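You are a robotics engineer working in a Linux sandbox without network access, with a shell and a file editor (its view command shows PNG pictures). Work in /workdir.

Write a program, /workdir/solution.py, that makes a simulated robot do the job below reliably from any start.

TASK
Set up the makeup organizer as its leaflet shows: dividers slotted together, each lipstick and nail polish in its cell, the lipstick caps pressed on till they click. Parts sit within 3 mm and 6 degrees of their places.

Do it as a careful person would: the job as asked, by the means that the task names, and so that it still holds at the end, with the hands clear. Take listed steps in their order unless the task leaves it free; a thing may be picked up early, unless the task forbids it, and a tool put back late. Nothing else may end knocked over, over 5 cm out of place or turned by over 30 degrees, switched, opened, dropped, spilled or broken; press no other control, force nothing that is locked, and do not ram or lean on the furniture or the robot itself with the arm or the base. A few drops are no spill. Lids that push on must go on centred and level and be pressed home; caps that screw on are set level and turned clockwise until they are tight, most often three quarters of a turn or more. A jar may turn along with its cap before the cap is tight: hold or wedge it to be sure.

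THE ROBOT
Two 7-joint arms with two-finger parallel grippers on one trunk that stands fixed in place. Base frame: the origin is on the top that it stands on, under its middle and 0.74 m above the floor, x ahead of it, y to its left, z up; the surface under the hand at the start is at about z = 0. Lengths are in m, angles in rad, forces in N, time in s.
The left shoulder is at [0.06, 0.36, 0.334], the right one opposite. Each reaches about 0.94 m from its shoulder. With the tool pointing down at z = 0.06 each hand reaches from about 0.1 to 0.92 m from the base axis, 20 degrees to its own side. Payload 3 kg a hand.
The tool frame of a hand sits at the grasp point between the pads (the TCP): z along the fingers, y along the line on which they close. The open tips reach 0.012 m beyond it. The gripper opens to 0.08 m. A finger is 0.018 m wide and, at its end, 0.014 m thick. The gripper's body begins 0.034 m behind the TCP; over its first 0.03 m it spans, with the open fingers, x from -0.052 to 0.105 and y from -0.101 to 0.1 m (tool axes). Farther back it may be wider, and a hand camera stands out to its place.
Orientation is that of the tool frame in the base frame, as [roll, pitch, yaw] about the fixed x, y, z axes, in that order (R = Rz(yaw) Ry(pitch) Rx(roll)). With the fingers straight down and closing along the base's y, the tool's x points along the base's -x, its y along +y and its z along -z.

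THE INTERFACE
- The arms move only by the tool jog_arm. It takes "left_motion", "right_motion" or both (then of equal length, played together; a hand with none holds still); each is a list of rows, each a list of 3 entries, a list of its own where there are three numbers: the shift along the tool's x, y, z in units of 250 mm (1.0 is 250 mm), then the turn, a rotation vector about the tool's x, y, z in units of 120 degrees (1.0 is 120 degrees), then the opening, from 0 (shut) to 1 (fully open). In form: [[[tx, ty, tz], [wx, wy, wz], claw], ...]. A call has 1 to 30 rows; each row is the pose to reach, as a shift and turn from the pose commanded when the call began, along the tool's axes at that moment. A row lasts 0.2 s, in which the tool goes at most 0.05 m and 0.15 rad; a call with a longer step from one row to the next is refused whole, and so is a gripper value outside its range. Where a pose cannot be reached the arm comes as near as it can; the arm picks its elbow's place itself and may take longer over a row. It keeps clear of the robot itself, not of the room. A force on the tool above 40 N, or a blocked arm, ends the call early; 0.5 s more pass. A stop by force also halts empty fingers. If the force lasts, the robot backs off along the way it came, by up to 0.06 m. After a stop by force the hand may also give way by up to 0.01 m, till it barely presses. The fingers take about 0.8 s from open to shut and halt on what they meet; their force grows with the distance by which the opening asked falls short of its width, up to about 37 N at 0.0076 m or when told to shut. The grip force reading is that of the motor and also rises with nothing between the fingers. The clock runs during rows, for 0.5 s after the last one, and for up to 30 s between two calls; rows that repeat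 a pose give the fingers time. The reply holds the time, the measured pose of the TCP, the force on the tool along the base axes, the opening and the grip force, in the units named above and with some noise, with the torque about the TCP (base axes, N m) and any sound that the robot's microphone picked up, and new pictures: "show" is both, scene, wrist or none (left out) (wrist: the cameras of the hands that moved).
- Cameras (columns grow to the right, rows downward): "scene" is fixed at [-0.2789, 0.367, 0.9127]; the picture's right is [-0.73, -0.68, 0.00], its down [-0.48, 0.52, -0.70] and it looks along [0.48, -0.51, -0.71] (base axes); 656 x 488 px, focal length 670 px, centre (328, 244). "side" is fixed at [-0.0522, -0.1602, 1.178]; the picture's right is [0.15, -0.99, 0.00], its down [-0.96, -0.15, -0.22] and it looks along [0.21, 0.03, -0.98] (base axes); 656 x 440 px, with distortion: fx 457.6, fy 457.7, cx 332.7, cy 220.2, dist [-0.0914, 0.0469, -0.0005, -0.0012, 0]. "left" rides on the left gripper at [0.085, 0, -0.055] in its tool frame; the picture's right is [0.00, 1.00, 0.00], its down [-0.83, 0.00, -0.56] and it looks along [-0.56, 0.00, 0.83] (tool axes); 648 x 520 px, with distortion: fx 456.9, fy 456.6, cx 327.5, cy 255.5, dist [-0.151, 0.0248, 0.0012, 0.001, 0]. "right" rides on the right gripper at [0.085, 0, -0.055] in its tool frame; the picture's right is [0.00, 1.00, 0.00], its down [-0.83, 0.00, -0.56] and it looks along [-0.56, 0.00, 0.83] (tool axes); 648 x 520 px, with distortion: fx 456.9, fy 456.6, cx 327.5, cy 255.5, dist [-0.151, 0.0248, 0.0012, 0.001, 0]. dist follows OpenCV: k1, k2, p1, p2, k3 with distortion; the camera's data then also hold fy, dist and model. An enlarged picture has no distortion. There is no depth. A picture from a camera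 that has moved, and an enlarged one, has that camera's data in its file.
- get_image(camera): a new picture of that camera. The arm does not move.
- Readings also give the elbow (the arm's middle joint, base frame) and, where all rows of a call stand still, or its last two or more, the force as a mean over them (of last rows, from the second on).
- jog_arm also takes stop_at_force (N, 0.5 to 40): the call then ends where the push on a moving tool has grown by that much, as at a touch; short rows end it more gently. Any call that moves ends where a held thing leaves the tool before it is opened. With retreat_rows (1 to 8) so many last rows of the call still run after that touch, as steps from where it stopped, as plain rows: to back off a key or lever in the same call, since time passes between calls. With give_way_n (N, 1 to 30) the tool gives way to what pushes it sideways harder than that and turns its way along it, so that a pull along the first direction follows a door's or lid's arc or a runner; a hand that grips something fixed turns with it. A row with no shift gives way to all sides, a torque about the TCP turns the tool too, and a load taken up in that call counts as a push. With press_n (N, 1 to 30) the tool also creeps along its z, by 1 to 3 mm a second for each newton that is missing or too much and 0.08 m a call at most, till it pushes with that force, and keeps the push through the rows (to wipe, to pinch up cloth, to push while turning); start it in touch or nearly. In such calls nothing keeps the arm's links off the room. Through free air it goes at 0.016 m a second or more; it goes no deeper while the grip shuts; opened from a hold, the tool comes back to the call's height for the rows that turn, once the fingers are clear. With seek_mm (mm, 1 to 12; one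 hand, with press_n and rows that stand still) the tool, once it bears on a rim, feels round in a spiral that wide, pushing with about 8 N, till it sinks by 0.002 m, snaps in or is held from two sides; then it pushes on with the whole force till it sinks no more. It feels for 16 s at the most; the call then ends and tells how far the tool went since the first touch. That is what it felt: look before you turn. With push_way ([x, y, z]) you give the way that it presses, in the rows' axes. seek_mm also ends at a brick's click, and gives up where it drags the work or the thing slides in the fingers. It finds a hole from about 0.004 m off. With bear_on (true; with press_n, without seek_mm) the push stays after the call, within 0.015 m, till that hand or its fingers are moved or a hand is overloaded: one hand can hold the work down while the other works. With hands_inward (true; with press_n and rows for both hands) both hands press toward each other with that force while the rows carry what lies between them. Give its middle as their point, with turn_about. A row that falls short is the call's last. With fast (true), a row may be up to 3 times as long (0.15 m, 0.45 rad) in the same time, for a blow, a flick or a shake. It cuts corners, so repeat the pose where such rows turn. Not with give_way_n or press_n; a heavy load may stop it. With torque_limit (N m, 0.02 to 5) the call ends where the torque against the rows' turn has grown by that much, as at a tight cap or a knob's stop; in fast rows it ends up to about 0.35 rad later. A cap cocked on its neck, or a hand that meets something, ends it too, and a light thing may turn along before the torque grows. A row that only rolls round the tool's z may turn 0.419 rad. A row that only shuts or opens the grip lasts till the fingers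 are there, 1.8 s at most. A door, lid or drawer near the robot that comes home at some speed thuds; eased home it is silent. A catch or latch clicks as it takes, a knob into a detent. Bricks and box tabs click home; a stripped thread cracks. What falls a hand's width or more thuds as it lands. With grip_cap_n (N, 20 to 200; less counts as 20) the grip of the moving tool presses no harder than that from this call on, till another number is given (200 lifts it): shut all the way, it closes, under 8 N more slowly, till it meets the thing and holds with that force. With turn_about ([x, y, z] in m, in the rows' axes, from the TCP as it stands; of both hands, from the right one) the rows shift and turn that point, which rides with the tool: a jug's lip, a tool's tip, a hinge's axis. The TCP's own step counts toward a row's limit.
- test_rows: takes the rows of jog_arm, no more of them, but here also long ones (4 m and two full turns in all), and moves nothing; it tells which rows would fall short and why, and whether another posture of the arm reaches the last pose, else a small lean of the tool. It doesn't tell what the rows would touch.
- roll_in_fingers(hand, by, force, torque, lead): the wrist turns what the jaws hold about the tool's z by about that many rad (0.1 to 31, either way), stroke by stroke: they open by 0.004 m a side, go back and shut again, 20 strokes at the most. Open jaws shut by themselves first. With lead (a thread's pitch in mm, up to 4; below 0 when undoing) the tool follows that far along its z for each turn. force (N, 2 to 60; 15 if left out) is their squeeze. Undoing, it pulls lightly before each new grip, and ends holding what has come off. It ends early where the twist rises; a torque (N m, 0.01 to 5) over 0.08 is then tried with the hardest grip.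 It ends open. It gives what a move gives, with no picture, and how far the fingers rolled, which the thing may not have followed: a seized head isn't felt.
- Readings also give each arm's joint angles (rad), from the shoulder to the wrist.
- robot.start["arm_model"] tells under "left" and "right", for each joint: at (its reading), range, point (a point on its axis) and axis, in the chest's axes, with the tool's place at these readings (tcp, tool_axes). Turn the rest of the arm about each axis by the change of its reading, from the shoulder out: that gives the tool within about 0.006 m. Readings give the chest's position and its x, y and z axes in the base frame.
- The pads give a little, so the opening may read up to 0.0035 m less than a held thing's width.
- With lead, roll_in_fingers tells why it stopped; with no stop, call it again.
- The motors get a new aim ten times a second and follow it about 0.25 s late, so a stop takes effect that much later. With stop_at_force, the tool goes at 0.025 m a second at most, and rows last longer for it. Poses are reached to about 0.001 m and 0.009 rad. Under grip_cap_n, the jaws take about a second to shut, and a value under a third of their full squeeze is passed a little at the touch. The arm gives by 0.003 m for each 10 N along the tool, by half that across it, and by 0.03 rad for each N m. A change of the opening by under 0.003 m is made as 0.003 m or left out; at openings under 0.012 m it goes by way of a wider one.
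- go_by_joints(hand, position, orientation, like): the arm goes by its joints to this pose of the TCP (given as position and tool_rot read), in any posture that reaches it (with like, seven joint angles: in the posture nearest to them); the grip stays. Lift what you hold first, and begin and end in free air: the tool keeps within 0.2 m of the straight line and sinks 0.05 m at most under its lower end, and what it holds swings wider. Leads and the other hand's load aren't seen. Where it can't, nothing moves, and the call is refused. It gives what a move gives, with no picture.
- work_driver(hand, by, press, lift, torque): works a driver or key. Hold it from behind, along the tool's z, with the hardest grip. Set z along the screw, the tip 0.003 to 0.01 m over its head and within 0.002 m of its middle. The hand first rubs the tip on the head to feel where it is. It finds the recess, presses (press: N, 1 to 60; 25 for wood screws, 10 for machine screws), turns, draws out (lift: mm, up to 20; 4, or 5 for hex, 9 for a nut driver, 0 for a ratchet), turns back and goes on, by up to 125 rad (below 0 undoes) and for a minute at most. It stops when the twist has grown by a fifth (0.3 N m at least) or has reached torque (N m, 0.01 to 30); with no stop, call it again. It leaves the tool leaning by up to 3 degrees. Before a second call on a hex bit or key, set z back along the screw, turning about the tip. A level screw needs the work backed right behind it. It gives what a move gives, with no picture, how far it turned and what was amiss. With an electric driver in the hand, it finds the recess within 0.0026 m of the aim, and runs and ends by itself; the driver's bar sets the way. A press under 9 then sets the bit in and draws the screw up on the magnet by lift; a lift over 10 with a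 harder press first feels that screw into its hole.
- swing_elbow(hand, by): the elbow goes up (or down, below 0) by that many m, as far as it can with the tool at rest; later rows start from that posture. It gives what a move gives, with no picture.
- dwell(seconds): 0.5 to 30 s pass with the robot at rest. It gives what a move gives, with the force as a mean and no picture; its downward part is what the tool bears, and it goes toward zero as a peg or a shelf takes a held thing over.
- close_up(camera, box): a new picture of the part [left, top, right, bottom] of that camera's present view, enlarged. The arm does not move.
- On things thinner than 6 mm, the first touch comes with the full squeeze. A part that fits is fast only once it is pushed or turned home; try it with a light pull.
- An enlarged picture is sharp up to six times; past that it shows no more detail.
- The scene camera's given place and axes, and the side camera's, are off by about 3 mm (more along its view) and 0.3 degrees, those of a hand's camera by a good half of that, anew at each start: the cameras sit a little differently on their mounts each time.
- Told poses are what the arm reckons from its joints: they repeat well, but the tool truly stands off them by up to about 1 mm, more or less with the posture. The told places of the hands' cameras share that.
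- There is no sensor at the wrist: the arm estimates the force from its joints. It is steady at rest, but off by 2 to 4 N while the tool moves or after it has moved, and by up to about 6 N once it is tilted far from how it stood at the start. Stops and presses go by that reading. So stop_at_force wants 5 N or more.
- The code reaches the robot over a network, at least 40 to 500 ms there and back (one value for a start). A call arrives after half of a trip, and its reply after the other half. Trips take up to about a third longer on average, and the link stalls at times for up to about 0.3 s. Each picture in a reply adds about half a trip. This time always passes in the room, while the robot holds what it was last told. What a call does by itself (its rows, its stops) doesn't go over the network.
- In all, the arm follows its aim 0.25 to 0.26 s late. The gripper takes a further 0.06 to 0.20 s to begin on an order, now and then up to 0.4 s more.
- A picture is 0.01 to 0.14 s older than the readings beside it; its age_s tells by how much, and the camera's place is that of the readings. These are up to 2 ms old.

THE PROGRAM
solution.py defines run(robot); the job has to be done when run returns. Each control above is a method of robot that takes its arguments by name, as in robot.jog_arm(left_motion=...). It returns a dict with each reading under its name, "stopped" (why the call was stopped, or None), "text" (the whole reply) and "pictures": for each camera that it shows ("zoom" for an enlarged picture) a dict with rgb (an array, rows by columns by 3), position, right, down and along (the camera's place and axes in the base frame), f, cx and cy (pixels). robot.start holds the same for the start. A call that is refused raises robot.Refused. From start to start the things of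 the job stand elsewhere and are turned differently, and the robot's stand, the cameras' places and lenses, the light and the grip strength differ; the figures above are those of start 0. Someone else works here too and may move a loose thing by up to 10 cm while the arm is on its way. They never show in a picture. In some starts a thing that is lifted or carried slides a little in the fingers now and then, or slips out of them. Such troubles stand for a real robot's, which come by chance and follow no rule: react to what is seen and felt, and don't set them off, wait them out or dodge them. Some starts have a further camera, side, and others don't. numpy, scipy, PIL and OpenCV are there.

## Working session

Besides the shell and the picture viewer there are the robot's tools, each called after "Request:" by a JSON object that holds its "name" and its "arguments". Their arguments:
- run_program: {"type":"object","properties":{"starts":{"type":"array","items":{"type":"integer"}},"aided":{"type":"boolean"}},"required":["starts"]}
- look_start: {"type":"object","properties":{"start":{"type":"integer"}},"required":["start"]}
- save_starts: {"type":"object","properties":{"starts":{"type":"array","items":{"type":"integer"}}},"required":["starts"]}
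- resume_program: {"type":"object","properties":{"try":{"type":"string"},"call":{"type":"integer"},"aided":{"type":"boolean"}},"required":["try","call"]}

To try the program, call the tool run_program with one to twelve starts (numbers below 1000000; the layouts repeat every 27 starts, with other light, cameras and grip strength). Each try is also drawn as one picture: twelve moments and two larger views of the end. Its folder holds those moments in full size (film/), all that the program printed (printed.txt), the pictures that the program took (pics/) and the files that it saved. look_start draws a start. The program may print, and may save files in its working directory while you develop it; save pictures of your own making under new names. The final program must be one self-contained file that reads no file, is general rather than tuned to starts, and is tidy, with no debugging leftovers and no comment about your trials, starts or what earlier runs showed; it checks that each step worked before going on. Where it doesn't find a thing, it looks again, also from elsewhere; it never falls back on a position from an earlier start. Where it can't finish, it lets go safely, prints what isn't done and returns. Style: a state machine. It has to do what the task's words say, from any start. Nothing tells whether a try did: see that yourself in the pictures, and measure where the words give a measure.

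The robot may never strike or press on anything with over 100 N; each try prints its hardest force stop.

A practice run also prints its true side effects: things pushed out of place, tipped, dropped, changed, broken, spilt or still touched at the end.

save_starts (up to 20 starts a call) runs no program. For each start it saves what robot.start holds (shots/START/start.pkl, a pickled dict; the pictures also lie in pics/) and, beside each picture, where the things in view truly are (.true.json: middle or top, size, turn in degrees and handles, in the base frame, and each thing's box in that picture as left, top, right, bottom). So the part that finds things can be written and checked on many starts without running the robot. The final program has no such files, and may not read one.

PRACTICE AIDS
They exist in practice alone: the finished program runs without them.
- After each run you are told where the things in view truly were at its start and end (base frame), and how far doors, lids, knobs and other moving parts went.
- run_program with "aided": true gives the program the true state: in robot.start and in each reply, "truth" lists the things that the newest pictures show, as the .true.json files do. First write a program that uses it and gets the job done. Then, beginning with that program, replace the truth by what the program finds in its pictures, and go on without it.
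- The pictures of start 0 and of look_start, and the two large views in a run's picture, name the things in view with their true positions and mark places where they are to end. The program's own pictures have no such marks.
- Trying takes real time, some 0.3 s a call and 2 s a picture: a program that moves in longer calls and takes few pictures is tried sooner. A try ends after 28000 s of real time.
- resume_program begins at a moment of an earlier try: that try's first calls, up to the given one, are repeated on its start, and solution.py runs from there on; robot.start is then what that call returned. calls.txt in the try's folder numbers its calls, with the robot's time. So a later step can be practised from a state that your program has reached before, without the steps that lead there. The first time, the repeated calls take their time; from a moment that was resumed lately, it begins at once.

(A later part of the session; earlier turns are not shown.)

View /workdir/tmp/m.png

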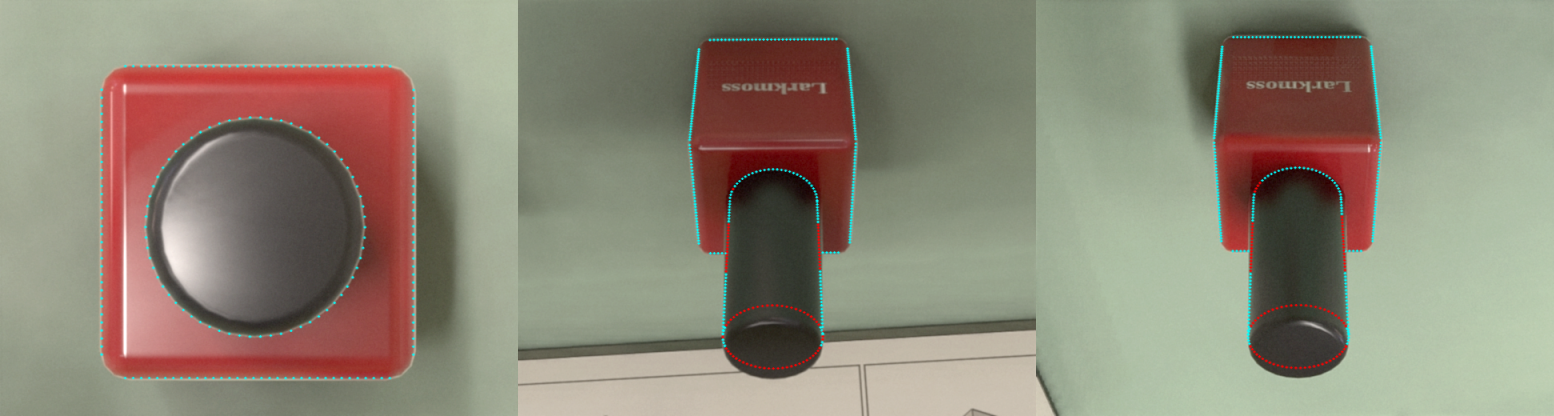

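```bash
cd /workdir/dev; ls; wc -l src/*.py dbg.py; cat build.sh py sm ed.py; cat src/a_geom.py src/b_arm.py
```

```text
allt.pkl
base0.py
build.sh
cal.pkl
cal2.pkl
col.pkl
col.py
dbg.py
dims.py
ed.py
exp1.py
exp2.py
exp3.py
exp4.py
exp5.py
exp6.py
expc.py
kin0.py
km.py
lg
lib.py
load.py
mont.py
py
resume.py
show.py
sm
src
src_old
stats.py
t1.py
t10.py
t11.py
t12.py
t13.py
t14.py
t15.py
t16.py
t17.py
t18.py
t19.py
t2.py
t20.py
t21.py
t22.py
t23.py
t24.py
t25.py
t26.py
t27.py
t28.py
t3.py
t30.py
t4.py
t5.py
t6.py
t7.py
t8.py
t9.py
zm.py
   109 src/a_geom.py
   373 src/b_arm.py
   136 src/c_drive.py
   283 src/d_things.py
   307 src/e_see.py
   230 src/f_find.py
   260 src/g_plan.py
   420 src/h_job.py
   125 dbg.py
  2243 total
#!/bin/bash
# build.sh files...
cd /workdir/dev; cat "$@" > ../solution.py; python3 -m py_compile ../solution.py
#!/bin/bash
cd /workdir/dev; PYTHONPATH=.:$PYTHONPATH python3 "$@"
#!/bin/bash
# sm RUN : one-line story of each run that matches
for d in /workdir/runs/$1*; do echo "== $(basename $d): $(grep "^APPROACH\|^SET_DOWN\|^SEARCH\|^HAND\|>>\|LOST\|FOUND\|SLIP\|missed\|REFUSED" $d/log.txt | sed 's/^APPROACH #\([0-9]*\) [^ ]* /\n#\1 /; s/>> inserted .* left /in /; s/>> setback: the /!!/; s/>> //; s/^ *//; s/ tilt / /; s/ vs truth//; s/lipstick/lip/g; s/nail polish/pol/g; s/lip cap/cap/g; s/ did not go in//; s/held //; s/SET_DOWN #\([0-9]*\) [^ ]*/SD\1/; s/ divider//g; s/pressed \(-*[0-9]*\.[0-9]\)[0-9]*/pr \1/; s/ right / R/; s/ left / L/' | tr '\n' '|' | sed 's/||/; /g' | cut -c1-${2:-2500})"; done
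def sub(f,a,b):
    f='/workdir/dev/src/'+[x for x in __import__('os').listdir('/workdir/dev/src') if x.startswith(f)][0] if len(f)==1 else f
    s=open(f).read(); assert s.count(a)==1,(f,s.count(a),a); open(f,'w').write(s.replace(a,b,1))
def cut(f,a,b,new):
    f='/workdir/dev/src/'+[x for x in __import__('os').listdir('/workdir/dev/src') if x.startswith(f)][0] if len(f)==1 else f
    s=open(f).read(); assert s.count(a)==1,(f,s.count(a),a); i=s.index(a); j=s.index(b,i+1) if b else len(s); open(f,'w').write(s[:i]+new+s[j:])
"""Set up the makeup organizer: dividers, lipsticks, caps, nail polishes.

Lengths are in metres and angles in radians. A pose is a 4 x 4 matrix in the base frame.
"""
import collections
import functools
import itertools
import math

import cv2
import numpy as np
from scipy.spatial.transform import Rotation

MM = 0.001
DEG = math.pi / 180
X, Y, Z = 0, 1, 2
CIRCLE = np.radians(np.arange(0, 360, 15))


class Setback(Exception):
    """A step did not work; the job looks again and decides anew."""


# ---------------------------------------------------------------- geometry

def rot(axis, angle):
    """Rotation matrices about a coordinate axis, for one angle or an array of them."""
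    angle = np.asarray(angle, float)
    cos, sin = np.cos(angle), np.sin(angle)
    i, j = (axis + 1) % 3, (axis + 2) % 3
    matrix = np.zeros(angle.shape + (3, 3))
    matrix[..., axis, axis] = 1
    matrix[..., i, i] = matrix[..., j, j] = cos
    matrix[..., j, i], matrix[..., i, j] = sin, -sin
    return matrix


def make_pose(position=(0, 0, 0), rotation=np.eye(3)):
    pose = np.eye(4)
    pose[:3, :3], pose[:3, 3] = rotation, position
    return pose


def shift(x=0.0, y=0.0, z=0.0):
    return make_pose((x, y, z))


def turn(axis, angle):
    return make_pose(rotation=rot(axis, angle))


def inverse(pose):
    return make_pose(-pose[:3, :3].T @ pose[:3, 3], pose[:3, :3].T)


def apply(pose, points):
    return np.asarray(points, float) @ pose[:3, :3].T + pose[:3, 3]


def twist_pose(twist):
    """The pose for a shift and a rotation vector, given as six numbers."""
    return make_pose(twist[:3], Rotation.from_rotvec(twist[3:]).as_matrix())


def twist_between(start, end):
    """The shift and rotation vector from one pose to another, in the axes of the first."""
    step = inverse(start) @ end
    return np.concatenate([step[:3, 3], Rotation.from_matrix(step[:3, :3]).as_rotvec()])


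def adjoint(pose):
    """The matrix that takes a small twist from a pose's own axes to those in which the pose is given."""
    rotation = pose[:3, :3]
    return np.block([[rotation, np.cross(pose[:3, 3], rotation.T).T], [np.zeros((3, 3)), rotation]])


def above(pose, height):
    return shift(z=height) @ pose


def line_between(start, end, step=0.02):
    """Poses along a straight move, without its start."""
    twist = twist_between(start, end)
    count = max(1, math.ceil(max(norm(twist[:3]), 0.1 * norm(twist[3:])) / step))
    return [start @ twist_pose(twist * k / count) for k in range(1, count + 1)]


def norm(vector):
    return np.linalg.norm(vector, axis=-1)


def unit(vector):
    vector = np.asarray(vector, float)
    return vector / np.maximum(norm(vector), 1e-12)[..., None]


def wrap(angle, period=2 * math.pi):
    return (angle + period / 2) % period - period / 2


def heading(vector):
    return math.atan2(vector[Y], vector[X])


def flat_distance(pose, other):
    return norm(pose[:2, 3] - other[:2, 3])


TOOL_DOWN = turn(Y, math.pi)


# ---------------------------------------------------------------- the arms and what they may hit

UPPER_ARM = np.array([0.0825, 0, 0.316])
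FOREARM = np.array([-0.0825, 0, 0.384])
WRIST_TO_TOOL = np.array([-0.088, 0, 0.207])
PARKED = np.array([-0.8, -0.3, 0.0, 2.35, 0.0, 1.09, -0.3])
READY = np.array([0.2, -0.35, 0.0, 2.4, 0.0, 1.09, 0.0])

# Balls that cover the right arm: link, centre in that link's frame, radius. The left arm mirrors it.
BALLS = np.array([
    (0, 0, 0, -0.30, 0.075), (0, -0.07, 0, -0.29, 0.08), (0, 0, 0, -0.24, 0.068), (0, 0, 0, -0.18, 0.06),
    (0, 0, 0, -0.12, 0.06), (1, 0, -0.08, 0, 0.06), (1, 0, -0.03, 0, 0.062), (1, 0, -0.025, -0.07, 0.06),
    (2, 0, 0.03, 0, 0.062), (2, 0, 0.08, 0, 0.06), (2, 0, 0.025, 0.07, 0.06), (2, 0, 0, 0.12, 0.06),
    (2, 0, 0, 0.17, 0.06), (3, 0, 0, 0.216, 0.06), (3, 0.03, 0.015, 0.265, 0.055),
    (3, 0.0825, 0.06, 0.316, 0.055), (3, 0.0825, 0.02, 0.316, 0.055), (4, 0, -0.02, 0, 0.055),
    (4, 0, -0.06, 0, 0.055), (4, -0.06, -0.01, 0.05, 0.055), (4, -0.0825, 0, 0.1, 0.06),
    (5, 0, 0, -0.22, 0.06), (5, 0, 0.04, -0.175, 0.05), (5, 0, 0.078, -0.125, 0.036),
    (5, 0, 0.088, -0.07, 0.036), (5, 0, 0.075, 0, 0.055), (6, 0, 0, 0, 0.052), (6, -0.085, 0, 0.01, 0.048),
    (6, -0.085, 0, -0.035, 0.05), (7, 0, 0, -0.135, 0.048), (7, 0, 0.075, -0.088, 0.03),
    (7, 0, -0.075, -0.088, 0.03), (7, 0, 0, -0.08, 0.035), (7, 0, 0.078, -0.058, 0.027),
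    (7, 0, -0.078, -0.058, 0.027), (7, 0.087, 0, -0.058, 0.025)])
BALL_LINK, BALL_CENTRE, BALL_RADIUS = BALLS[:, 0].astype(int), BALLS[:, 1:4], BALLS[:, 4]
OWN_PAIRS = np.array([(i, j) for i, j in itertools.combinations(range(len(BALLS)), 2)
                      if (BALL_LINK[i] <= 1 and BALL_LINK[j] >= 5) or (BALL_LINK[i] <= 3 and BALL_LINK[j] >= 6)
                      or (BALL_LINK[i] == 5 and BALL_CENTRE[i, Z] < -0.1 and BALL_CENTRE[j, Z] > -0.1
                          and BALL_LINK[j] == 7)])
TRUNK = np.array([(0.015 - 0.225 * z, 0, z, 0.025) for z in np.arange(0.1, 0.76, 0.03)]
                 + [(x, 0, 0.08, 0.032) for x in (-0.09, -0.05, -0.01, 0.035)] + [(0, 0, 0.025, 0.05)]
                 + [(-0.14, y, 0.82, 0.07) for y in (-0.05, 0, 0.05)])
WORK_LOW, WORK_HIGH = np.array([-0.45, -0.85]), np.array([0.69, 0.9])
ABOVE_THINGS, ABOVE_LEAFLET = 0.07, 0.27
ARM_MARGIN = 0.012
HAND_MARGIN = 0.022
JOINT_WEIGHTS = np.array([1, 1, 1, 1, 0.6, 0.6, 0.3])
FULL_OPENING = 0.08


def hand_boxes(opening):
    """The lowest and highest corners of boxes that cover a hand, in its tool frame."""
    half = opening / 2
    return np.array([
        [(-0.032, -0.102, -0.125), (0.032, 0.102, -0.034)],
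        [(-0.045, -0.045, -0.21), (0.045, 0.045, -0.1)],
        [(-0.052, -0.05, -0.1), (-0.03, 0.05, -0.043)],
        [(0.03, -0.018, -0.09), (0.09, 0.018, -0.046)],
        [(0.09, -0.018, -0.09), (0.104, 0.018, -0.055)],
        [(-0.009, half, -0.008), (0.009, half + 0.0145, 0.012)],
        [(-0.009, -half - 0.0145, -0.008), (0.009, -half, 0.012)],
        [(-0.0105, half, -0.034), (0.0105, half + 0.026, -0.008)],
        [(-0.0105, -half - 0.026, -0.034), (0.0105, -half, -0.008)]])


def box_corners(boxes):
    picks = np.array(list(itertools.product((0, 1), repeat=3)))
    return boxes[:, picks, np.arange(3)].reshape(-1, 3)


def box_gap(boxes, pose, balls):
    """The least distance between boxes that ride on a pose and balls (x, y, z, radius)."""
    local = (balls[:, :3] - pose[:3, 3]) @ pose[:3, :3]
    near = ((local > boxes[:, 0].min(0) - 0.04 - balls[:, 3:]) & (local < boxes[:, 1].max(0) + 0.04 + balls[:, 3:])).all(1)
    if not near.any():
        return 0.04
    local = local[near, None]
    beyond = np.maximum(boxes[:, 0] - local, local - boxes[:, 1])
    distance = norm(np.maximum(beyond, 0)) + np.minimum(beyond.max(-1), 0)
    return min(0.04, (distance - balls[near, 3:]).min())


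class Arm:
    """One arm's kinematics, and what it was last told."""

    def __init__(self, name, start):
        model = start["arm_model"][name]
        self.name = name
        self.shoulder = np.array(start["chest position"]) + model["point"][0]
        self.mirror = np.array([1.0, np.sign(model["axis"][0][Z]), 1.0])
        self.limits = np.array(model["range"])
        self.joints = self.pose = self.aim = self.force = self.gap = None
        self.opening = FULL_OPENING
        self.load = self.held_gap = None
        self.mount_error = np.eye(4)
        self.calibrated = False
        self.mat_tint = None

    def read(self, reply):
        name = self.name
        self.joints = np.array(reply[name + "_joint angles"])
        self.pose = make_pose(reply[name + "_position"],
                              Rotation.from_euler("xyz", reply[name + "_tool_rot"]).as_matrix())
        self.force = np.array(reply[name + "_ft_force"])
        self.gap = reply[name + "_finger_gap"]

    @staticmethod
    def chain(joints):
        """Origins and axes of the links of a right arm, about its shoulder."""
        axes = [np.broadcast_to(np.eye(3), joints.shape[:-1] + (3, 3))]
        for k in range(7):
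            axes.append(axes[-1] @ rot(Y if k % 2 else Z, joints[..., k]))
        elbow = axes[3] @ UPPER_ARM
        wrist = elbow + axes[4] @ FOREARM
        return [0 * elbow] * 4 + [elbow, wrist, wrist, wrist + axes[6] @ WRIST_TO_TOOL], axes

    def to_chain(self, pose):
        return (pose[:3, 3] - self.shoulder) * self.mirror, pose[:3, :3] * np.outer(self.mirror, self.mirror)

    def tool_at(self, joints):
        origins, axes = self.chain(joints)
        poses = np.tile(np.eye(4), joints.shape[:-1] + (1, 1))
        poses[..., :3, :3] = axes[7] * np.outer(self.mirror, self.mirror)
        poses[..., :3, 3] = origins[7] * self.mirror + self.shoulder
        return poses

    def ball_centres(self, joints):
        origins, axes = self.chain(joints)
        origins, axes = np.stack(origins, -2)[..., BALL_LINK, :], np.stack(axes, -3)[..., BALL_LINK, :, :]
        return (origins + (axes @ BALL_CENTRE[:, :, None])[..., 0]) * self.mirror + self.shoulder

    def balls(self, joints=None):
        return np.column_stack([self.ball_centres(self.joints if joints is None else joints), BALL_RADIUS])

    def joint_room(self, joints):
        return np.minimum(joints - self.limits[:, 0], self.limits[:, 1] - joints).min(-1)

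    def postures(self, pose):
        """The joint angles that reach a pose, for a sweep of the last joint."""
        position, rotation = self.to_chain(pose)
        q7 = np.arange(self.limits[6, 0], self.limits[6, 1], 0.04)
        hand = rotation @ rot(Z, -q7)
        wrist = position - hand @ WRIST_TO_TOOL
        upper, fore = norm(UPPER_ARM), norm(FOREARM)
        bend = (norm(wrist) ** 2 - upper ** 2 - fore ** 2) / (2 * upper * fore)
        q4 = (np.arccos(np.clip(bend, -1, 1)) + math.atan2(UPPER_ARM[X], UPPER_ARM[Z])
              - math.atan2(FOREARM[X], FOREARM[Z]))
        in_forearm = rot(Y, -q4) @ UPPER_ARM + FOREARM
        in_hand = np.einsum("nji,nj->ni", hand, wrist)
        sine = -in_hand[:, Y] / in_forearm[:, X]
        valid = (abs(bend) < 1) & (abs(sine) < 1)
        hand, q4, q7, in_forearm, in_hand, sine = (a[valid] for a in (hand, q4, q7, in_forearm, in_hand, sine))
        found = []
        for q5 in (np.arcsin(sine), wrap(math.pi - np.arcsin(sine))):
            q6 = wrap(np.arctan2(in_forearm[:, X] * np.cos(q5), in_forearm[:, Z])
                      - np.arctan2(in_hand[:, X], in_hand[:, Z]))
            axes = hand @ rot(Y, -q6) @ rot(Z, -q5) @ rot(Y, -q4)
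            q1 = np.arctan2(axes[:, Y, Z], axes[:, X, Z])
            q2 = np.arccos(np.clip(axes[:, Z, Z], -1, 1))
            q3 = np.arctan2(axes[:, Z, Y], -axes[:, Z, X])
            found.append(np.column_stack([q1, q2, q3, q4, q5, q6, q7]))
            found.append(np.column_stack([wrap(q1 + math.pi), -q2, wrap(q3 + math.pi), q4, q5, q6, q7]))
        found = np.concatenate(found)
        return found[self.joint_room(found) > 0]

    def follow(self, joints, pose):
        """The least change of these postures that brings the tool to a nearby pose, and which got there."""
        position, rotation = self.to_chain(pose)
        for _ in range(4):
            origins, axes = self.chain(joints)
            error = np.hstack([position - origins[7],
                               Rotation.from_matrix(rotation @ axes[7].transpose(0, 2, 1)).as_rotvec()])
            lines = np.stack([axes[k + 1][..., Y if k % 2 else Z] for k in range(7)], 1)
            levers = origins[7][:, None] - np.stack(origins[1:], 1)
            jacobian = np.concatenate([np.cross(lines, levers), lines], 2)
            normal = jacobian.transpose(0, 2, 1) @ jacobian + 1e-5 * np.eye(6)
            joints = joints + (jacobian @ np.linalg.solve(normal, error[..., None]))[..., 0]
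        return joints, norm(error) < 0.002

    def strain(self, joints):
        """How awkward postures are: twisted, stretched or near the end of a joint's range."""
        return (0.4 * abs(joints[..., 2]) + 0.4 * abs(joints[..., 4]) + 0.08 * abs(joints[..., 6] + 0.4)
                + 6 * np.maximum(0.25 - self.joint_room(joints), 0) + 1.5 * np.maximum(1.2 - joints[..., 3], 0)
                + 2 * np.maximum(0.35 - joints[..., 5], 0) + 1.5 * np.maximum(abs(joints[..., 0]) - 1.9, 0))

    def is_near(self, joints, distance):
        """Whether all links are within a distance of where they are in a posture."""
        return norm(self.ball_centres(joints) - self.ball_centres(self.joints)).max() < distance


class Room:
    """Distances between the robot and everything else."""

    def __init__(self, arms, table):
        self.arms, self.table = arms, table

    def other(self, arm):
        return next(a for a in self.arms if a is not arm)

    @property
    def floor(self):
        """How low a hand may go: it stays high until the leaflet has been found."""
        return ABOVE_LEAFLET if self.table.leaflet.pose is None else 0.0

    def obstacles(self, *but):
        """The trunk, the arms' feet and the surfaces of all things that are not in a hand, as balls."""
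        fixed = np.concatenate([TRUNK] + [arm.balls()[BALL_LINK == 0] for arm in self.arms]) + (0, 0, 0, 6 * MM)
        return np.concatenate([fixed] + [thing.balls() for thing in self.table.known(*but)
                                         if thing.base not in self.arms])

    def hand_gap(self, pose, opening, balls):
        """The least distance of a hand from the balls and the edge of the work space."""
        boxes = hand_boxes(opening)
        corners = apply(pose, box_corners(boxes))
        return min(box_gap(boxes, pose, balls), (corners[:, :2] - WORK_LOW).min(), (WORK_HIGH - corners[:, :2]).min())

    def hand_height(self, pose, opening):
        return apply(pose, box_corners(hand_boxes(opening)))[:, Z].min() - self.floor

    def arm_gap(self, arm, joints, other_joints=None):
        """For each posture, the least distance of the links from the robot itself and from the room."""
        centres = arm.ball_centres(joints)
        first, second = OWN_PAIRS.T
        gaps = [norm(centres[:, first] - centres[:, second]) - BALL_RADIUS[first] - BALL_RADIUS[second]]
        centres, radii = centres[:, BALL_LINK >= 2], BALL_RADIUS[BALL_LINK >= 2]
        links = BALL_LINK[BALL_LINK >= 2] < 7
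        balls = np.concatenate([TRUNK, self.other(arm).balls(other_joints)])
        flat = centres.reshape(-1, 3)
        squares = (flat ** 2).sum(1)[:, None] + (balls[:, :3] ** 2).sum(1) - 2 * flat @ balls[:, :3].T
        gaps.append((np.sqrt(np.maximum(squares, 0)) - balls[:, 3]).min(1).reshape(len(joints), -1) - radii - 0.008)
        lowest = np.maximum(ABOVE_THINGS, self.floor * (centres[:, links, X] > 0.3))
        gaps.append(centres[:, links, Z] - radii[links] - lowest)
        gaps.append(np.minimum(centres[..., :2] - WORK_LOW, WORK_HIGH - centres[..., :2]).min(-1) - radii + 0.015)
        if self.table.leaflet.pose is not None:
            gaps.append(self.table.leaflet.distance(centres[:, links]) - radii[links] - 0.005)
        return np.concatenate(gaps, 1).min(1)

    def best_posture(self, arm, poses, other_joints=PARKED, shun=()):
        """The easiest way for an arm to run straight through the poses: (cost, first joints) or None.

        The last pose is the tightest, so the search begins there and works back.
        """
        joints = arm.postures(poses[-1])
        cost = arm.strain(joints)
        order = np.argsort(cost)[arm.joint_room(joints[np.argsort(cost)]) > 0.04]
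        if not len(order):
            return None
        joints, cost = joints[order], cost[order]
        gap = self.arm_gap(arm, joints, other_joints)
        keep = np.flatnonzero(gap > ARM_MARGIN)
        keep = keep[::max(1, len(keep) // 24)]
        joints, cost, gap = joints[keep], cost[keep], gap[keep]
        for later, earlier in zip(poses[:0:-1], poses[-2::-1]):
            for pose in line_between(later, earlier, 0.04):
                if not len(joints):
                    return None
                moved, arrived = arm.follow(joints, pose)
                gap = np.minimum(gap, self.arm_gap(arm, moved, other_joints))
                keep = (arrived & (gap > ARM_MARGIN) & (arm.joint_room(moved) > 0.03)
                        & (abs(moved - joints).max(1) < 0.6))
                joints, cost, gap = moved[keep], np.maximum(cost, arm.strain(moved))[keep], gap[keep]
        cost = cost + 40 * np.maximum(0.04 - gap, 0)
        for name, bad in shun:
            if name == arm.name and len(joints):
                cost[abs(joints - bad).max(1) < 0.25] = np.inf
        if not np.isfinite(cost).any():
            return None
        return cost.min(), joints[cost.argmin()]


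class Route:
    """A search for a way through free air from where an arm is to a posture."""

    def __init__(self, room, arm, goal):
        self.room, self.arm = room, arm
        self.balls = room.obstacles()
        self.ends = np.array([arm.joints, goal])
        poses = [arm.tool_at(joints) for joints in self.ends]
        self.end_places = np.array([pose[:3, 3] for pose in poses])
        self.end_arm_gaps = room.arm_gap(arm, self.ends)
        self.end_hand_gaps = np.array([self.hand_gap(pose) for pose in poses])

    def hand_gap(self, pose):
        load, opening = self.arm.load, max(self.arm.opening, self.arm.gap)
        gap = min(self.room.hand_gap(pose, opening, self.balls), self.room.hand_height(pose, opening) - 0.03)
        return gap if load is None else min(gap, load.gap_to(pose @ load.local, self.balls))

    def is_clear(self, start, end):
        """Whether the arm can go between two postures with all joints turning evenly.

        Only near the two ends of the route may it come as close to anything as it is there.
        """
        count = max(3, math.ceil(abs(end - start).max() / 0.04))
        joints = np.linspace(start, end, count)
        needed = (self.end_arm_gaps + 0.01 * norm(joints[:, None] - self.ends)).min(1)
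        if (self.room.arm_gap(self.arm, joints) < np.minimum(needed, ARM_MARGIN + 0.005) - 0.002).any():
            return False
        poses = self.arm.tool_at(joints)
        places = poses[:, :3, 3]
        if places[:, Z].min() < min(places[0, Z], places[-1, Z]) - 0.035:
            return False
        needed = (self.end_hand_gaps + 0.15 * norm(places[:, None] - self.end_places)).min(1)
        return all(self.hand_gap(pose) > min(least, HAND_MARGIN) - 0.002 for pose, least in zip(poses, needed))

    def raised(self, joints):
        """A posture and those that bring the hand straight up from it."""
        arm, chain = self.arm, [joints]
        for rise in (0.03, 0.05, 0.07):
            higher, arrived = arm.follow(chain[-1][None], shift(z=rise) @ arm.tool_at(chain[-1]))
            if not (arrived[0] and arm.joint_room(higher[0]) > 0.02 and self.is_clear(chain[-1], higher[0])):
                break
            chain.append(higher[0])
        return chain

    def steps(self):
        """The postures to go through, each a short way from the last, or None. A load is kept low."""
        corners = self.find()
        if corners is None:
            return None
        path = [self.ends[0]]
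        for corner in corners:
            path += list(np.linspace(path[-1], corner, math.ceil(norm((corner - path[-1]) * JOINT_WEIGHTS) / 0.9) + 1)[1:])
        for k in 2 * list(range(1, len(path) - 1)) if self.arm.load else ():
            path[k] = self.lowered(*path[k - 1:k + 2])
        return path[1:]

    def lowered(self, before, joints, after):
        pose = self.arm.tool_at(joints)
        excess = pose[Z, 3] - self.end_places[:, Z].min()
        for share in (1, 0.6, 0.3) if excess > 0.01 else ():
            (lower,), (arrived,) = self.arm.follow(joints[None], above(pose, -share * excess))
            if (arrived and self.arm.strain(lower) < self.arm.strain(joints) + 0.3
                    and self.is_clear(before, lower) and self.is_clear(lower, after)):
                return lower
        return joints

    def find(self):
        start, goal = self.ends
        if self.is_clear(start, goal):
            return [goal]
        trees = [[(joints, k - 1) for k, joints in enumerate(self.raised(end))] for end in self.ends]
        random, limits = np.random.default_rng(0), self.arm.limits
        grown = trees
        for attempt in range(500):
            for tree in grown:
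                facing = trees[tree is trees[0]]
                nearest = self.nearest(facing, tree[-1][0])
                if self.is_clear(tree[-1][0], facing[nearest][0]):
                    path = self.branch(tree, len(tree) - 1)[::-1] + self.branch(facing, nearest)
                    return self.shorten(path if tree is trees[0] else path[::-1])
            middle = (READY, start, goal, start + (goal - start) * random.random())[attempt % 4]
            aim = np.clip(middle + random.normal(0, min(0.02 * attempt, 0.7), 7), limits[:, 0] + 0.1, limits[:, 1] - 0.1)
            grown = [tree for tree in trees if self.grow(tree, aim)]
        return None

    def grow(self, tree, aim):
        nearest = self.nearest(tree, aim)
        origin = tree[nearest][0]
        for reach in (1.2, 0.4):
            joints = origin + (aim - origin) * min(1, reach / max(norm(aim - origin), 1e-6))
            if self.arm.tool_at(joints)[Z, 3] > 0.15 and self.is_clear(origin, joints):
                tree.append((joints, nearest))
                return True
        return False

    @staticmethod
    def nearest(tree, joints):
        return int(norm((np.array([node[0] for node in tree]) - joints) * JOINT_WEIGHTS).argmin())

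    @staticmethod
    def branch(tree, index):
        found = []
        while index >= 0:
            joints, index = tree[index]
            found.append(joints)
        return found

    def shorten(self, path):
        kept, index = [], 0
        while index < len(path) - 1:
            index = next((k for k in range(len(path) - 1, index + 1, -1) if self.is_clear(path[index], path[k])),
                         index + 1)
            kept.append(path[index])
        return kept
```

```bash
cd /workdir/dev; cat src/c_drive.py src/d_things.py
```

```text
# ---------------------------------------------------------------- moving and taking pictures

CAMERA_MOUNT = shift(0.085, 0, -0.055) @ turn(Y, -34.2 * DEG) @ turn(Z, 90 * DEG)
ROW_SHIFT, ROW_TURN, MOST_ROWS = 0.25, 120 * DEG, 30
FINE_PIXEL = 0.12 * MM


class Driver:
    """The robot's controls, in terms of poses."""

    def __init__(self, robot, table):
        self.robot = robot
        self.arms = [Arm(name, robot.start) for name in ("left", "right")]
        self.room = Room(self.arms, table)
        self.shunned = []
        self.reply = None
        self.take(robot.start)
        for arm in self.arms:
            arm.aim = arm.pose

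    def take(self, reply):
        self.reply = reply
        for arm in self.arms:
            arm.read(reply)
        for arm in self.arms:
            if arm.load is not None and arm.gap < 0.4 * arm.held_gap:
                dropped, arm.load, arm.aim = arm.load, None, arm.pose
                dropped.lose()
                raise Setback("the %s slipped out of the fingers" % dropped.name)

    @staticmethod
    def rows(arm, twists):
        return [[(twist[:3] / ROW_SHIFT).tolist(), (twist[3:] / ROW_TURN).tolist(), arm.opening / FULL_OPENING]
                for twist in twists]

    def jog(self, arm, goal, step=0.03, pause=0, **options):
        """Move straight to a pose, so far in each row. Tells whether the hand arrived."""
        twist = twist_between(arm.aim, goal)
        count = max(1, math.ceil(max(norm(twist[:3]) / step, norm(twist[3:]) / 0.12)))
        if count + pause > MOST_ROWS:
            return (self.jog(arm, arm.aim @ twist_pose(twist / 2), step, **options)
                    and self.jog(arm, goal, step, pause, **options))
        twists = [twist * min(k / count, 1) for k in range(1, count + pause + 1)]
        self.take(self.robot.jog_arm(**{arm.name + "_motion": self.rows(arm, twists)}, **options))
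        text = self.reply["text"]
        arrived = not self.reply["stopped"] and "out of reach" not in text
        if "on the row's line" in text:
            done = twist_between(arm.aim, arm.pose)[:3] @ twist[:3] / max(norm(twist[:3]) ** 2, 1e-12)
            arm.aim = arm.aim @ twist_pose(twist * np.clip(done, 0, 1))
        else:
            arm.aim = goal if arrived else arm.pose
        return arrived

    def feel(self, arm, goal, step, force):
        """Move slowly towards a pose till something pushes back. Tells whether the hand got there."""
        return self.jog(arm, goal, step, stop_at_force=force)

    def trim(self, arm, goal):
        """Take out what the arm stands off a pose sideways, by aiming that much to the other side."""
        for _ in range(3):
            miss = goal[:2, 3] - arm.pose[:2, 3]
            if norm(miss) > 0.3 * MM:
                self.jog(arm, shift(*0.8 * miss) @ arm.aim, pause=1)

    def set_opening(self, arm, opening, **options):
        arm.opening = float(np.clip(opening, 0, FULL_OPENING))
        self.jog(arm, arm.aim, pause=2, **options)

    def travel(self, arm, joints):
        """Go through free air to a posture."""
        for _ in range(4):
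            if arm.is_near(joints, 2 * MM):
                return
            steps = Route(self.room, arm, joints).steps()
            if steps is None:
                break
            if all(self.go_by_joints(arm, step) for step in steps):
                return
        self.shunned.append((arm.name, joints))
        raise Setback("the %s arm found no way" % arm.name)

    def go_by_joints(self, arm, joints):
        """Go to a nearby posture; where the robot will not, lead the tool the same way. Tells whether it is there."""
        pose = arm.tool_at(joints)
        try:
            self.take(self.robot.go_by_joints(
                hand=arm.name, position=pose[:3, 3].tolist(), like=joints.tolist(),
                orientation=Rotation.from_matrix(pose[:3, :3]).as_euler("xyz").tolist()))
            arrived = not self.reply["stopped"] and norm(arm.pose[:3, 3] - pose[:3, 3]) < 5 * MM
            arm.aim = pose if arrived else arm.pose
        except self.robot.Refused:
            arrived = all(self.jog(arm, between) for between in arm.tool_at(np.linspace(arm.joints, joints, 4)[1:]))
        return arrived and arm.is_near(joints, 0.06)

    def park(self, arm):
        if not arm.is_near(PARKED, 0.06):
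            self.travel(arm, PARKED)

    def bring(self, arm, joints):
        """Get the other arm out of the way, then go to a posture."""
        self.park(self.room.other(arm))
        self.travel(arm, joints)

    def try_to_bring(self, arm, joints):
        load = arm.load
        try:
            self.bring(arm, joints)
        except Setback:
            if arm.load is not load:
                raise
            return False
        return True

    def picture(self, arm):
        return self.view(arm, self.robot.get_image(camera=arm.name)["pictures"][arm.name])

    def close_up(self, view, points):
        """An enlarged picture of the part of a view, just taken, that holds these points."""
        pixels = np.clip(view.project(points), 0, view.size)
        low, high = pixels.min(0), pixels.max(0)
        share = max(((high - low + 30) / view.size).max(), FINE_PIXEL / view.pixel_size(points.mean(0)))
        half = view.size / 2 * min(share, 1)
        middle = np.clip((low + high) / 2, half, view.size - half)
        box = np.concatenate([middle - half, middle + half]).round().astype(int).tolist()
        return self.view(view.arm, self.robot.close_up(camera=view.arm.name, box=box)["pictures"]["zoom"])

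    def view(self, arm, data):
        return View(data, arm, np.concatenate([TRUNK, arm.balls()[BALL_LINK <= 1], self.room.other(arm).balls()]))


def viewing_pose(point, distance, yaw, pitch):
    """The tool pose at which the hand's camera looks at a point; at 34 degrees of pitch it looks straight down."""
    rotation = (turn(Z, yaw) @ TOOL_DOWN @ turn(Y, pitch) @ CAMERA_MOUNT)[:3, :3]
    return make_pose(point, rotation) @ shift(z=-distance) @ inverse(CAMERA_MOUNT)


# ---------------------------------------------------------------- the things and their shapes

MAT, RED, PINK, ORANGE, PURPLE, GOLD, BLACK, WOOD, DARK_WOOD, WHITE, LABEL = range(11)
COLOURS = {RED: "red", PINK: "pink", ORANGE: "orange", PURPLE: "purple"}
LIPSTICK, CAPPED, POLISH, CAP = "lipstick", "capped lipstick", "nail polish", "lipstick cap"
LONG, SHORT, TRAY, RACK, LEAFLET = "long divider", "short divider", "tray", "rack", "leaflet"
VAGUE = -1.0
SEAT = {TRAY: 10.3 * MM, RACK: 8 * MM}


def block(x, y, z, material, rounding=0.0):
    """A box between these bounds with edges of this radius, in mm. The edges of a vague one are not measured."""
    bounds = np.sort([x, y, z]) * MM
    return (*bounds.mean(1), *np.diff(bounds)[:, 0] / 2, False, material, rounding * MM)


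def barrel(radius, z, material, rounding=0.0):
    return block((-radius, radius), (-radius, radius), z, material)[:6] + (True, material, rounding * MM)


def spans(end, slots, width):
    """The stretches between -end and end that slots of this width leave."""
    bounds = [-end] + [slot + side * width / 2 for slot in slots for side in (-1, 1)] + [end]
    return list(zip(bounds[::2], bounds[1::2]))


class Shape:
    """Boxes and upright cylinders in a thing's own frame, whose origin is in the middle of its foot."""

    def __init__(self, solids):
        self.solids = table = np.array(solids, float)
        self.centres, self.halves = table[:, :3], table[:, 3:6]
        self.round, self.materials, self.rounding = table[:, 6] > 0, table[:, 7].astype(int), table[:, 8]
        self.bounds = np.array([(self.centres - self.halves).min(0), (self.centres + self.halves).max(0)])
        self.middle = self.bounds.mean(0)
        self.radius = norm(self.bounds[1] - self.middle)
        self.spacing = max(5 * MM, self.radius / 15)
        self.skin = self.sample_skin(self.spacing)

    def sample_skin(self, spacing):
        found = []
        for centre, half, is_round in zip(self.centres, self.halves, self.round):
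            steps = [np.linspace(-1, 1, math.ceil(2 * h / spacing) + 1) for h in half]
            grid = np.stack(np.meshgrid(*steps), -1).reshape(-1, 3)
            grid = grid[abs(grid).max(1) == 1]
            if is_round:
                grid[:, :2] = unit(grid[:, :2]) * abs(grid[:, :2]).max(1, keepdims=True)
            found.append(centre + grid * half)
        found = np.concatenate(found)
        return found[np.unique(np.round(found / (spacing / 2)), axis=0, return_index=True)[1]]

    def lowest(self, rotation):
        """The height of the shape's lowest point over its origin when it is turned so."""
        reach = self.halves * abs(rotation[Z])
        sideways = np.where(self.round, norm(reach[:, :2]), reach[:, :2].sum(1))
        return (self.centres @ rotation[Z] - sideways - reach[:, Z]).min()

    def cast(self, eye, rays):
        """How far each ray goes till it meets the shape, the solid that it meets, and the axis of that face."""
        start = eye - self.centres
        rays = np.where(abs(rays) < 1e-9, 1e-9, rays)[:, None]
        middle, reach = -start / rays, self.halves / abs(rays)
        if self.round.any():
            flat, sideways = start[self.round, :2], rays[..., :2]
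            square = (sideways ** 2).sum(-1)
            closest = -(flat * sideways).sum(-1) / square
            chord = closest ** 2 - ((flat ** 2).sum(-1) - self.halves[self.round, 0] ** 2) / square
            middle[:, self.round, :2] = closest[..., None]
            reach[:, self.round, :2] = np.sqrt(np.maximum(chord, 0))[..., None]
        near = middle - reach
        enter = near.max(-1)
        enter[(enter >= (middle + reach).min(-1)) | (enter < 0)] = np.inf
        each, solid = np.arange(len(rays)), enter.argmin(1)
        return enter[each, solid], solid, near[each, solid].argmax(-1)

    def edges(self, eye, spacing):
        """Points on the edges and outlines that an eye might see, their directions, and the shifts that round them."""
        found = []

        def add_line(middle, axis, half, inset=(0, 0, 0)):
            count = max(1, round(2 * half / spacing))
            along = np.eye(3)[axis]
            points = middle + np.outer((np.arange(count) + 0.5) / count * 2 - 1, along) * half
            found.append((points, 0 * points + along, 0 * points + inset))

        for centre, half, is_round, radius in zip(self.centres, self.halves, self.round, self.rounding):
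            if radius >= 0 and is_round:
                angles = np.linspace(0, 2 * math.pi, max(8, round(2 * math.pi * half[X] / spacing)), endpoint=False)
                frames = rot(Z, angles)
                for side in (-1, 1):
                    points = centre + frames[..., X] * half[X] + (0, 0, side * half[Z])
                    found.append((points, frames[..., Y], 0 * points))
                    offset = (eye - centre)[:2]
                    if norm(offset) > 1.2 * half[X]:
                        angle = heading(offset) + side * math.acos(half[X] / norm(offset))
                        add_line(centre + rot(Z, angle)[:, X] * half[X], Z, half[Z])
            elif radius >= 0:
                for axis, first, second in itertools.product(range(3), (-1, 1), (-1, 1)):
                    corner = np.roll((0, first, second), axis)
                    sight = (eye - centre - corner * half) * abs(corner)
                    if radius == 0 or (sight * corner).min() < 0:
                        outward = unit(np.cross(sight, np.eye(3)[axis]))
                        inset = radius * (outward * np.sign(outward @ corner) - corner)
                        add_line(centre + corner * half, axis, half[axis] - radius, inset)
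        return [np.concatenate(column) for column in zip(*found)]


def tray_solids():
    """The label is on the front wall, at -y."""
    solids = [block((-82.3, 82.3), (-38.3, 38.3), (0, 10.3), WHITE, VAGUE),
              block((-40, 40), (-44.1, -43), (11.8, 28), LABEL)]
    for side in (-1, 1):
        solids += [block((-87, 87), (side * 38.3, side * 44), (3, 33), WHITE),
                   block((side * 82.3, side * 88), (-38.3, 38.3), (3, 33), WHITE)]
        solids += [block(x, (side * 34.1, side * 38.3), (10.3, 33), WHITE) for x in spans(82.3, (-40, 0, 40), 4.6)]
        solids += [block((side * 78.2, side * 82.3), y, (10.3, 33), WHITE) for y in spans(34.1, (-4,), 4.6)]
    return solids


@functools.lru_cache(maxsize=None)
def shape_of(kind, colour):
    """The shapes of the things. A bevel is a step between two solids."""
    if kind == LIPSTICK:
        return Shape([barrel(12, (0, 35.8), colour), barrel(9, (35.8, 55), GOLD), barrel(8, (55, 56), GOLD),
                      barrel(5.5, (56, 64.5), colour, VAGUE)])
    if kind == CAPPED:
        return Shape([barrel(12, (0, 35.8), colour), barrel(12, (35.8, 69.5), GOLD), barrel(11.1, (69.5, 70.4), GOLD)])
    if kind == POLISH:
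        return Shape([block((-15.9, 15.9), (-15.9, 15.9), (0, 35.5), colour, 2.0), barrel(8.7, (35.5, 71.1), BLACK)])
    if kind == CAP:
        return Shape([barrel(12, (0, 33.7), GOLD), barrel(11.1, (33.7, 34.6), GOLD)])
    if kind == LONG:
        return Shape([block((-81.3, 81.3), (-2, 2), (1.2, 13.5), WOOD), block((-80.1, 80.1), (-2, 2), (0, 1.2), WOOD)]
                     + [block(x, (-2, 2), (13.5, 26.8), WOOD) for x in spans(81.3, (-40, 0, 40), 5.2)]
                     + [block(x, (-2, 2), (26.8, 28), WOOD) for x in spans(80.1, (-40, 0, 40), 7.6)])
    if kind == SHORT:
        return Shape([block((-37.3, 37.3), (-2, 2), (14.5, 28), WOOD)]
                     + [block(x, (-2, 2), (1.2, 14.5), WOOD) for x in spans(37.3, (-4,), 5.1)]
                     + [block(x, (-2, 2), (0, 1.2), WOOD) for x in spans(36.1, (-4,), 7.5)])
    if kind == TRAY:
        return Shape(tray_solids())
    if kind == LEAFLET:
        return Shape([block((0, 3), (-211, 211), (0, 297), WHITE)])
    return Shape([block((-33.7, 33.7), (-77.7, 77.7), (0, 8), DARK_WOOD)]
                 + [block((-33.7, 33.7), y, (8, 18), DARK_WOOD) for y in spans(77.7, (-60, -20, 20, 60), 6)])


class Thing:
    """A thing of the job, and where it is believed to be.

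    Its base is what it moves with: the tray, the rack, an arm, or None for the table. Its local pose is
    given in the base's frame, and is None while the thing is lost.
    """

    def __init__(self, kind, colour=None):
        self.colour = colour
        self.become(kind)
        self.base = self.local = self.hold = self.last_seen = None
        self.mouth_known = False

    def become(self, kind):
        self.kind, self.shape = kind, shape_of(kind, self.colour)
        self.name = (COLOURS[self.colour] + " " if self.colour else "") + kind

    @property
    def pose(self):
        if self.base is None or self.local is None:
            return self.local
        return None if self.base.pose is None else self.base.pose @ self.local

    @pose.setter
    def pose(self, pose):
        self.local = pose if self.base is None else inverse(self.base.pose) @ pose

    def put_on(self, base, pose):
        self.base = base
        self.pose = pose

    def lose(self):
        self.last_seen = self.pose
        self.base = self.local = None

    @property
    def middle(self):
        return apply(self.pose, self.shape.middle)

    @property
    def is_round(self):
        return self.kind in (LIPSTICK, CAPPED, CAP)

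    @property
    def is_divider(self):
        return self.kind in (LONG, SHORT)

    @property
    def stands(self):
        return abs(self.pose[Z, Z]) > 0.95

    def spun(self, degrees):
        """The thing's pose, turned about the vertical through its middle."""
        middle = shift(*self.middle)
        return [middle @ turn(Z, angle * DEG) @ inverse(middle) @ self.pose for angle in degrees]

    def resting_poses(self):
        """For each way in which the thing can rest on the table, the usual first: its poses over the origin."""
        standing, lying, flat, circle = np.eye(4), turn(Y, 90 * DEG), turn(X, 90 * DEG), range(0, 360, 15)
        ways = {LIPSTICK: [(standing, [0]), (lying, circle)], CAPPED: [(standing, [0]), (lying, circle)],
                POLISH: [(standing, circle[:6]), (lying, circle)],
                CAP: [(lying, circle[:12]), (standing, [0])],
                LONG: [(standing, circle[:12]), (flat, circle)],
                SHORT: [(standing, circle), (flat, circle), (inverse(flat), circle)],
                TRAY: [(standing, circle)], RACK: [(standing, circle)]}[self.kind]
        return [[self.set_down(turn(Z, yaw * DEG) @ tilt) for yaw in yaws] for tilt, yaws in ways]

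    def set_down(self, orientation):
        rotation = orientation[:3, :3]
        middle = rotation @ self.shape.middle
        return make_pose((-middle[X], -middle[Y], -self.shape.lowest(rotation)), rotation)

    def level(self):
        """Take the last traces of tilt and height out of the pose of a thing that nearly rests on its base."""
        up = self.local[Z, :3]
        axis = abs(up).argmax()
        rest = unit(up * (1, 1, 0)) if self.is_round and axis != Z else np.eye(3)[axis] * np.sign(up[axis])
        if self.kind == LEAFLET or up @ rest < math.cos(5 * DEG):
            return
        middle = shift(*self.shape.middle)
        local = self.local @ middle @ twist_pose(np.r_[0, 0, 0, np.cross(rest, up)]) @ inverse(middle)
        lift = local[Z, 3] + self.shape.lowest(local[:3, :3]) - (0 if self.base is None else SEAT[self.base.kind])
        if abs(lift) < 2.5 * MM:
            self.local = above(local, -lift)

    def with_riders(self, riders):
        """A stand-in that has the shape of this thing together with those that sit square on it."""
        whole, solids = Thing(self.kind), [self.shape.solids]
        for rider in riders:
            its, rotation = rider.shape.solids.copy(), np.eye(3) if rider.is_round else rider.local[:3, :3]
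            its[:, :3], its[:, 3:6] = apply(rider.local, its[:, :3]), its[:, 3:6] @ abs(rotation).T
            solids.append(its)
        whole.shape = Shape(np.concatenate(solids))
        return whole

    def distance(self, points):
        """How far points are from the thing's bounding box."""
        local = apply(inverse(self.pose), points)
        return norm(np.maximum(np.maximum(self.shape.bounds[0] - local, local - self.shape.bounds[1]), 0))

    @property
    def skin(self):
        return apply(self.pose, self.shape.skin)

    def balls(self):
        radius = max(0.3 * MM, self.shape.spacing - 6.5 * MM)
        return np.column_stack([self.skin, np.full(len(self.shape.skin), radius)])

    def gap_to(self, pose, balls):
        shape = self.shape
        return box_gap(np.stack([shape.centres - shape.halves, shape.centres + shape.halves], 1), pose, balls)

    def cast(self, eye, rays):
        """For unit rays in the base frame: the distance to the thing, its material there and the face's axis."""
        depth, material, face = np.full(len(rays), np.inf), np.zeros(len(rays), int), np.zeros(len(rays), int)
        offset = self.middle - eye
        near = offset @ offset - (rays @ offset) ** 2 < self.shape.radius ** 2
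        if near.any():
            depth[near], solid, face[near] = self.shape.cast(apply(inverse(self.pose), eye),
                                                             rays[near] @ self.pose[:3, :3])
            material[near] = self.shape.materials[solid]
        return depth, material, face


def cast_all(things, eye, rays):
    """What each ray meets first: the distance, the material and a number for the face."""
    depth = np.where(rays[:, Z] < -1e-6, -(eye[Z] + 2 * MM) / np.minimum(rays[:, Z], -1e-6), 10.0)
    material, face = np.full(len(rays), MAT), np.full(len(rays), -1)
    for index, thing in enumerate(things):
        its_depth, its_material, its_face = thing.cast(eye, rays)
        nearer = its_depth < depth
        depth[nearer], material[nearer] = its_depth[nearer], its_material[nearer]
        face[nearer] = 3 * index + its_face[nearer]
    return depth, material, face
```

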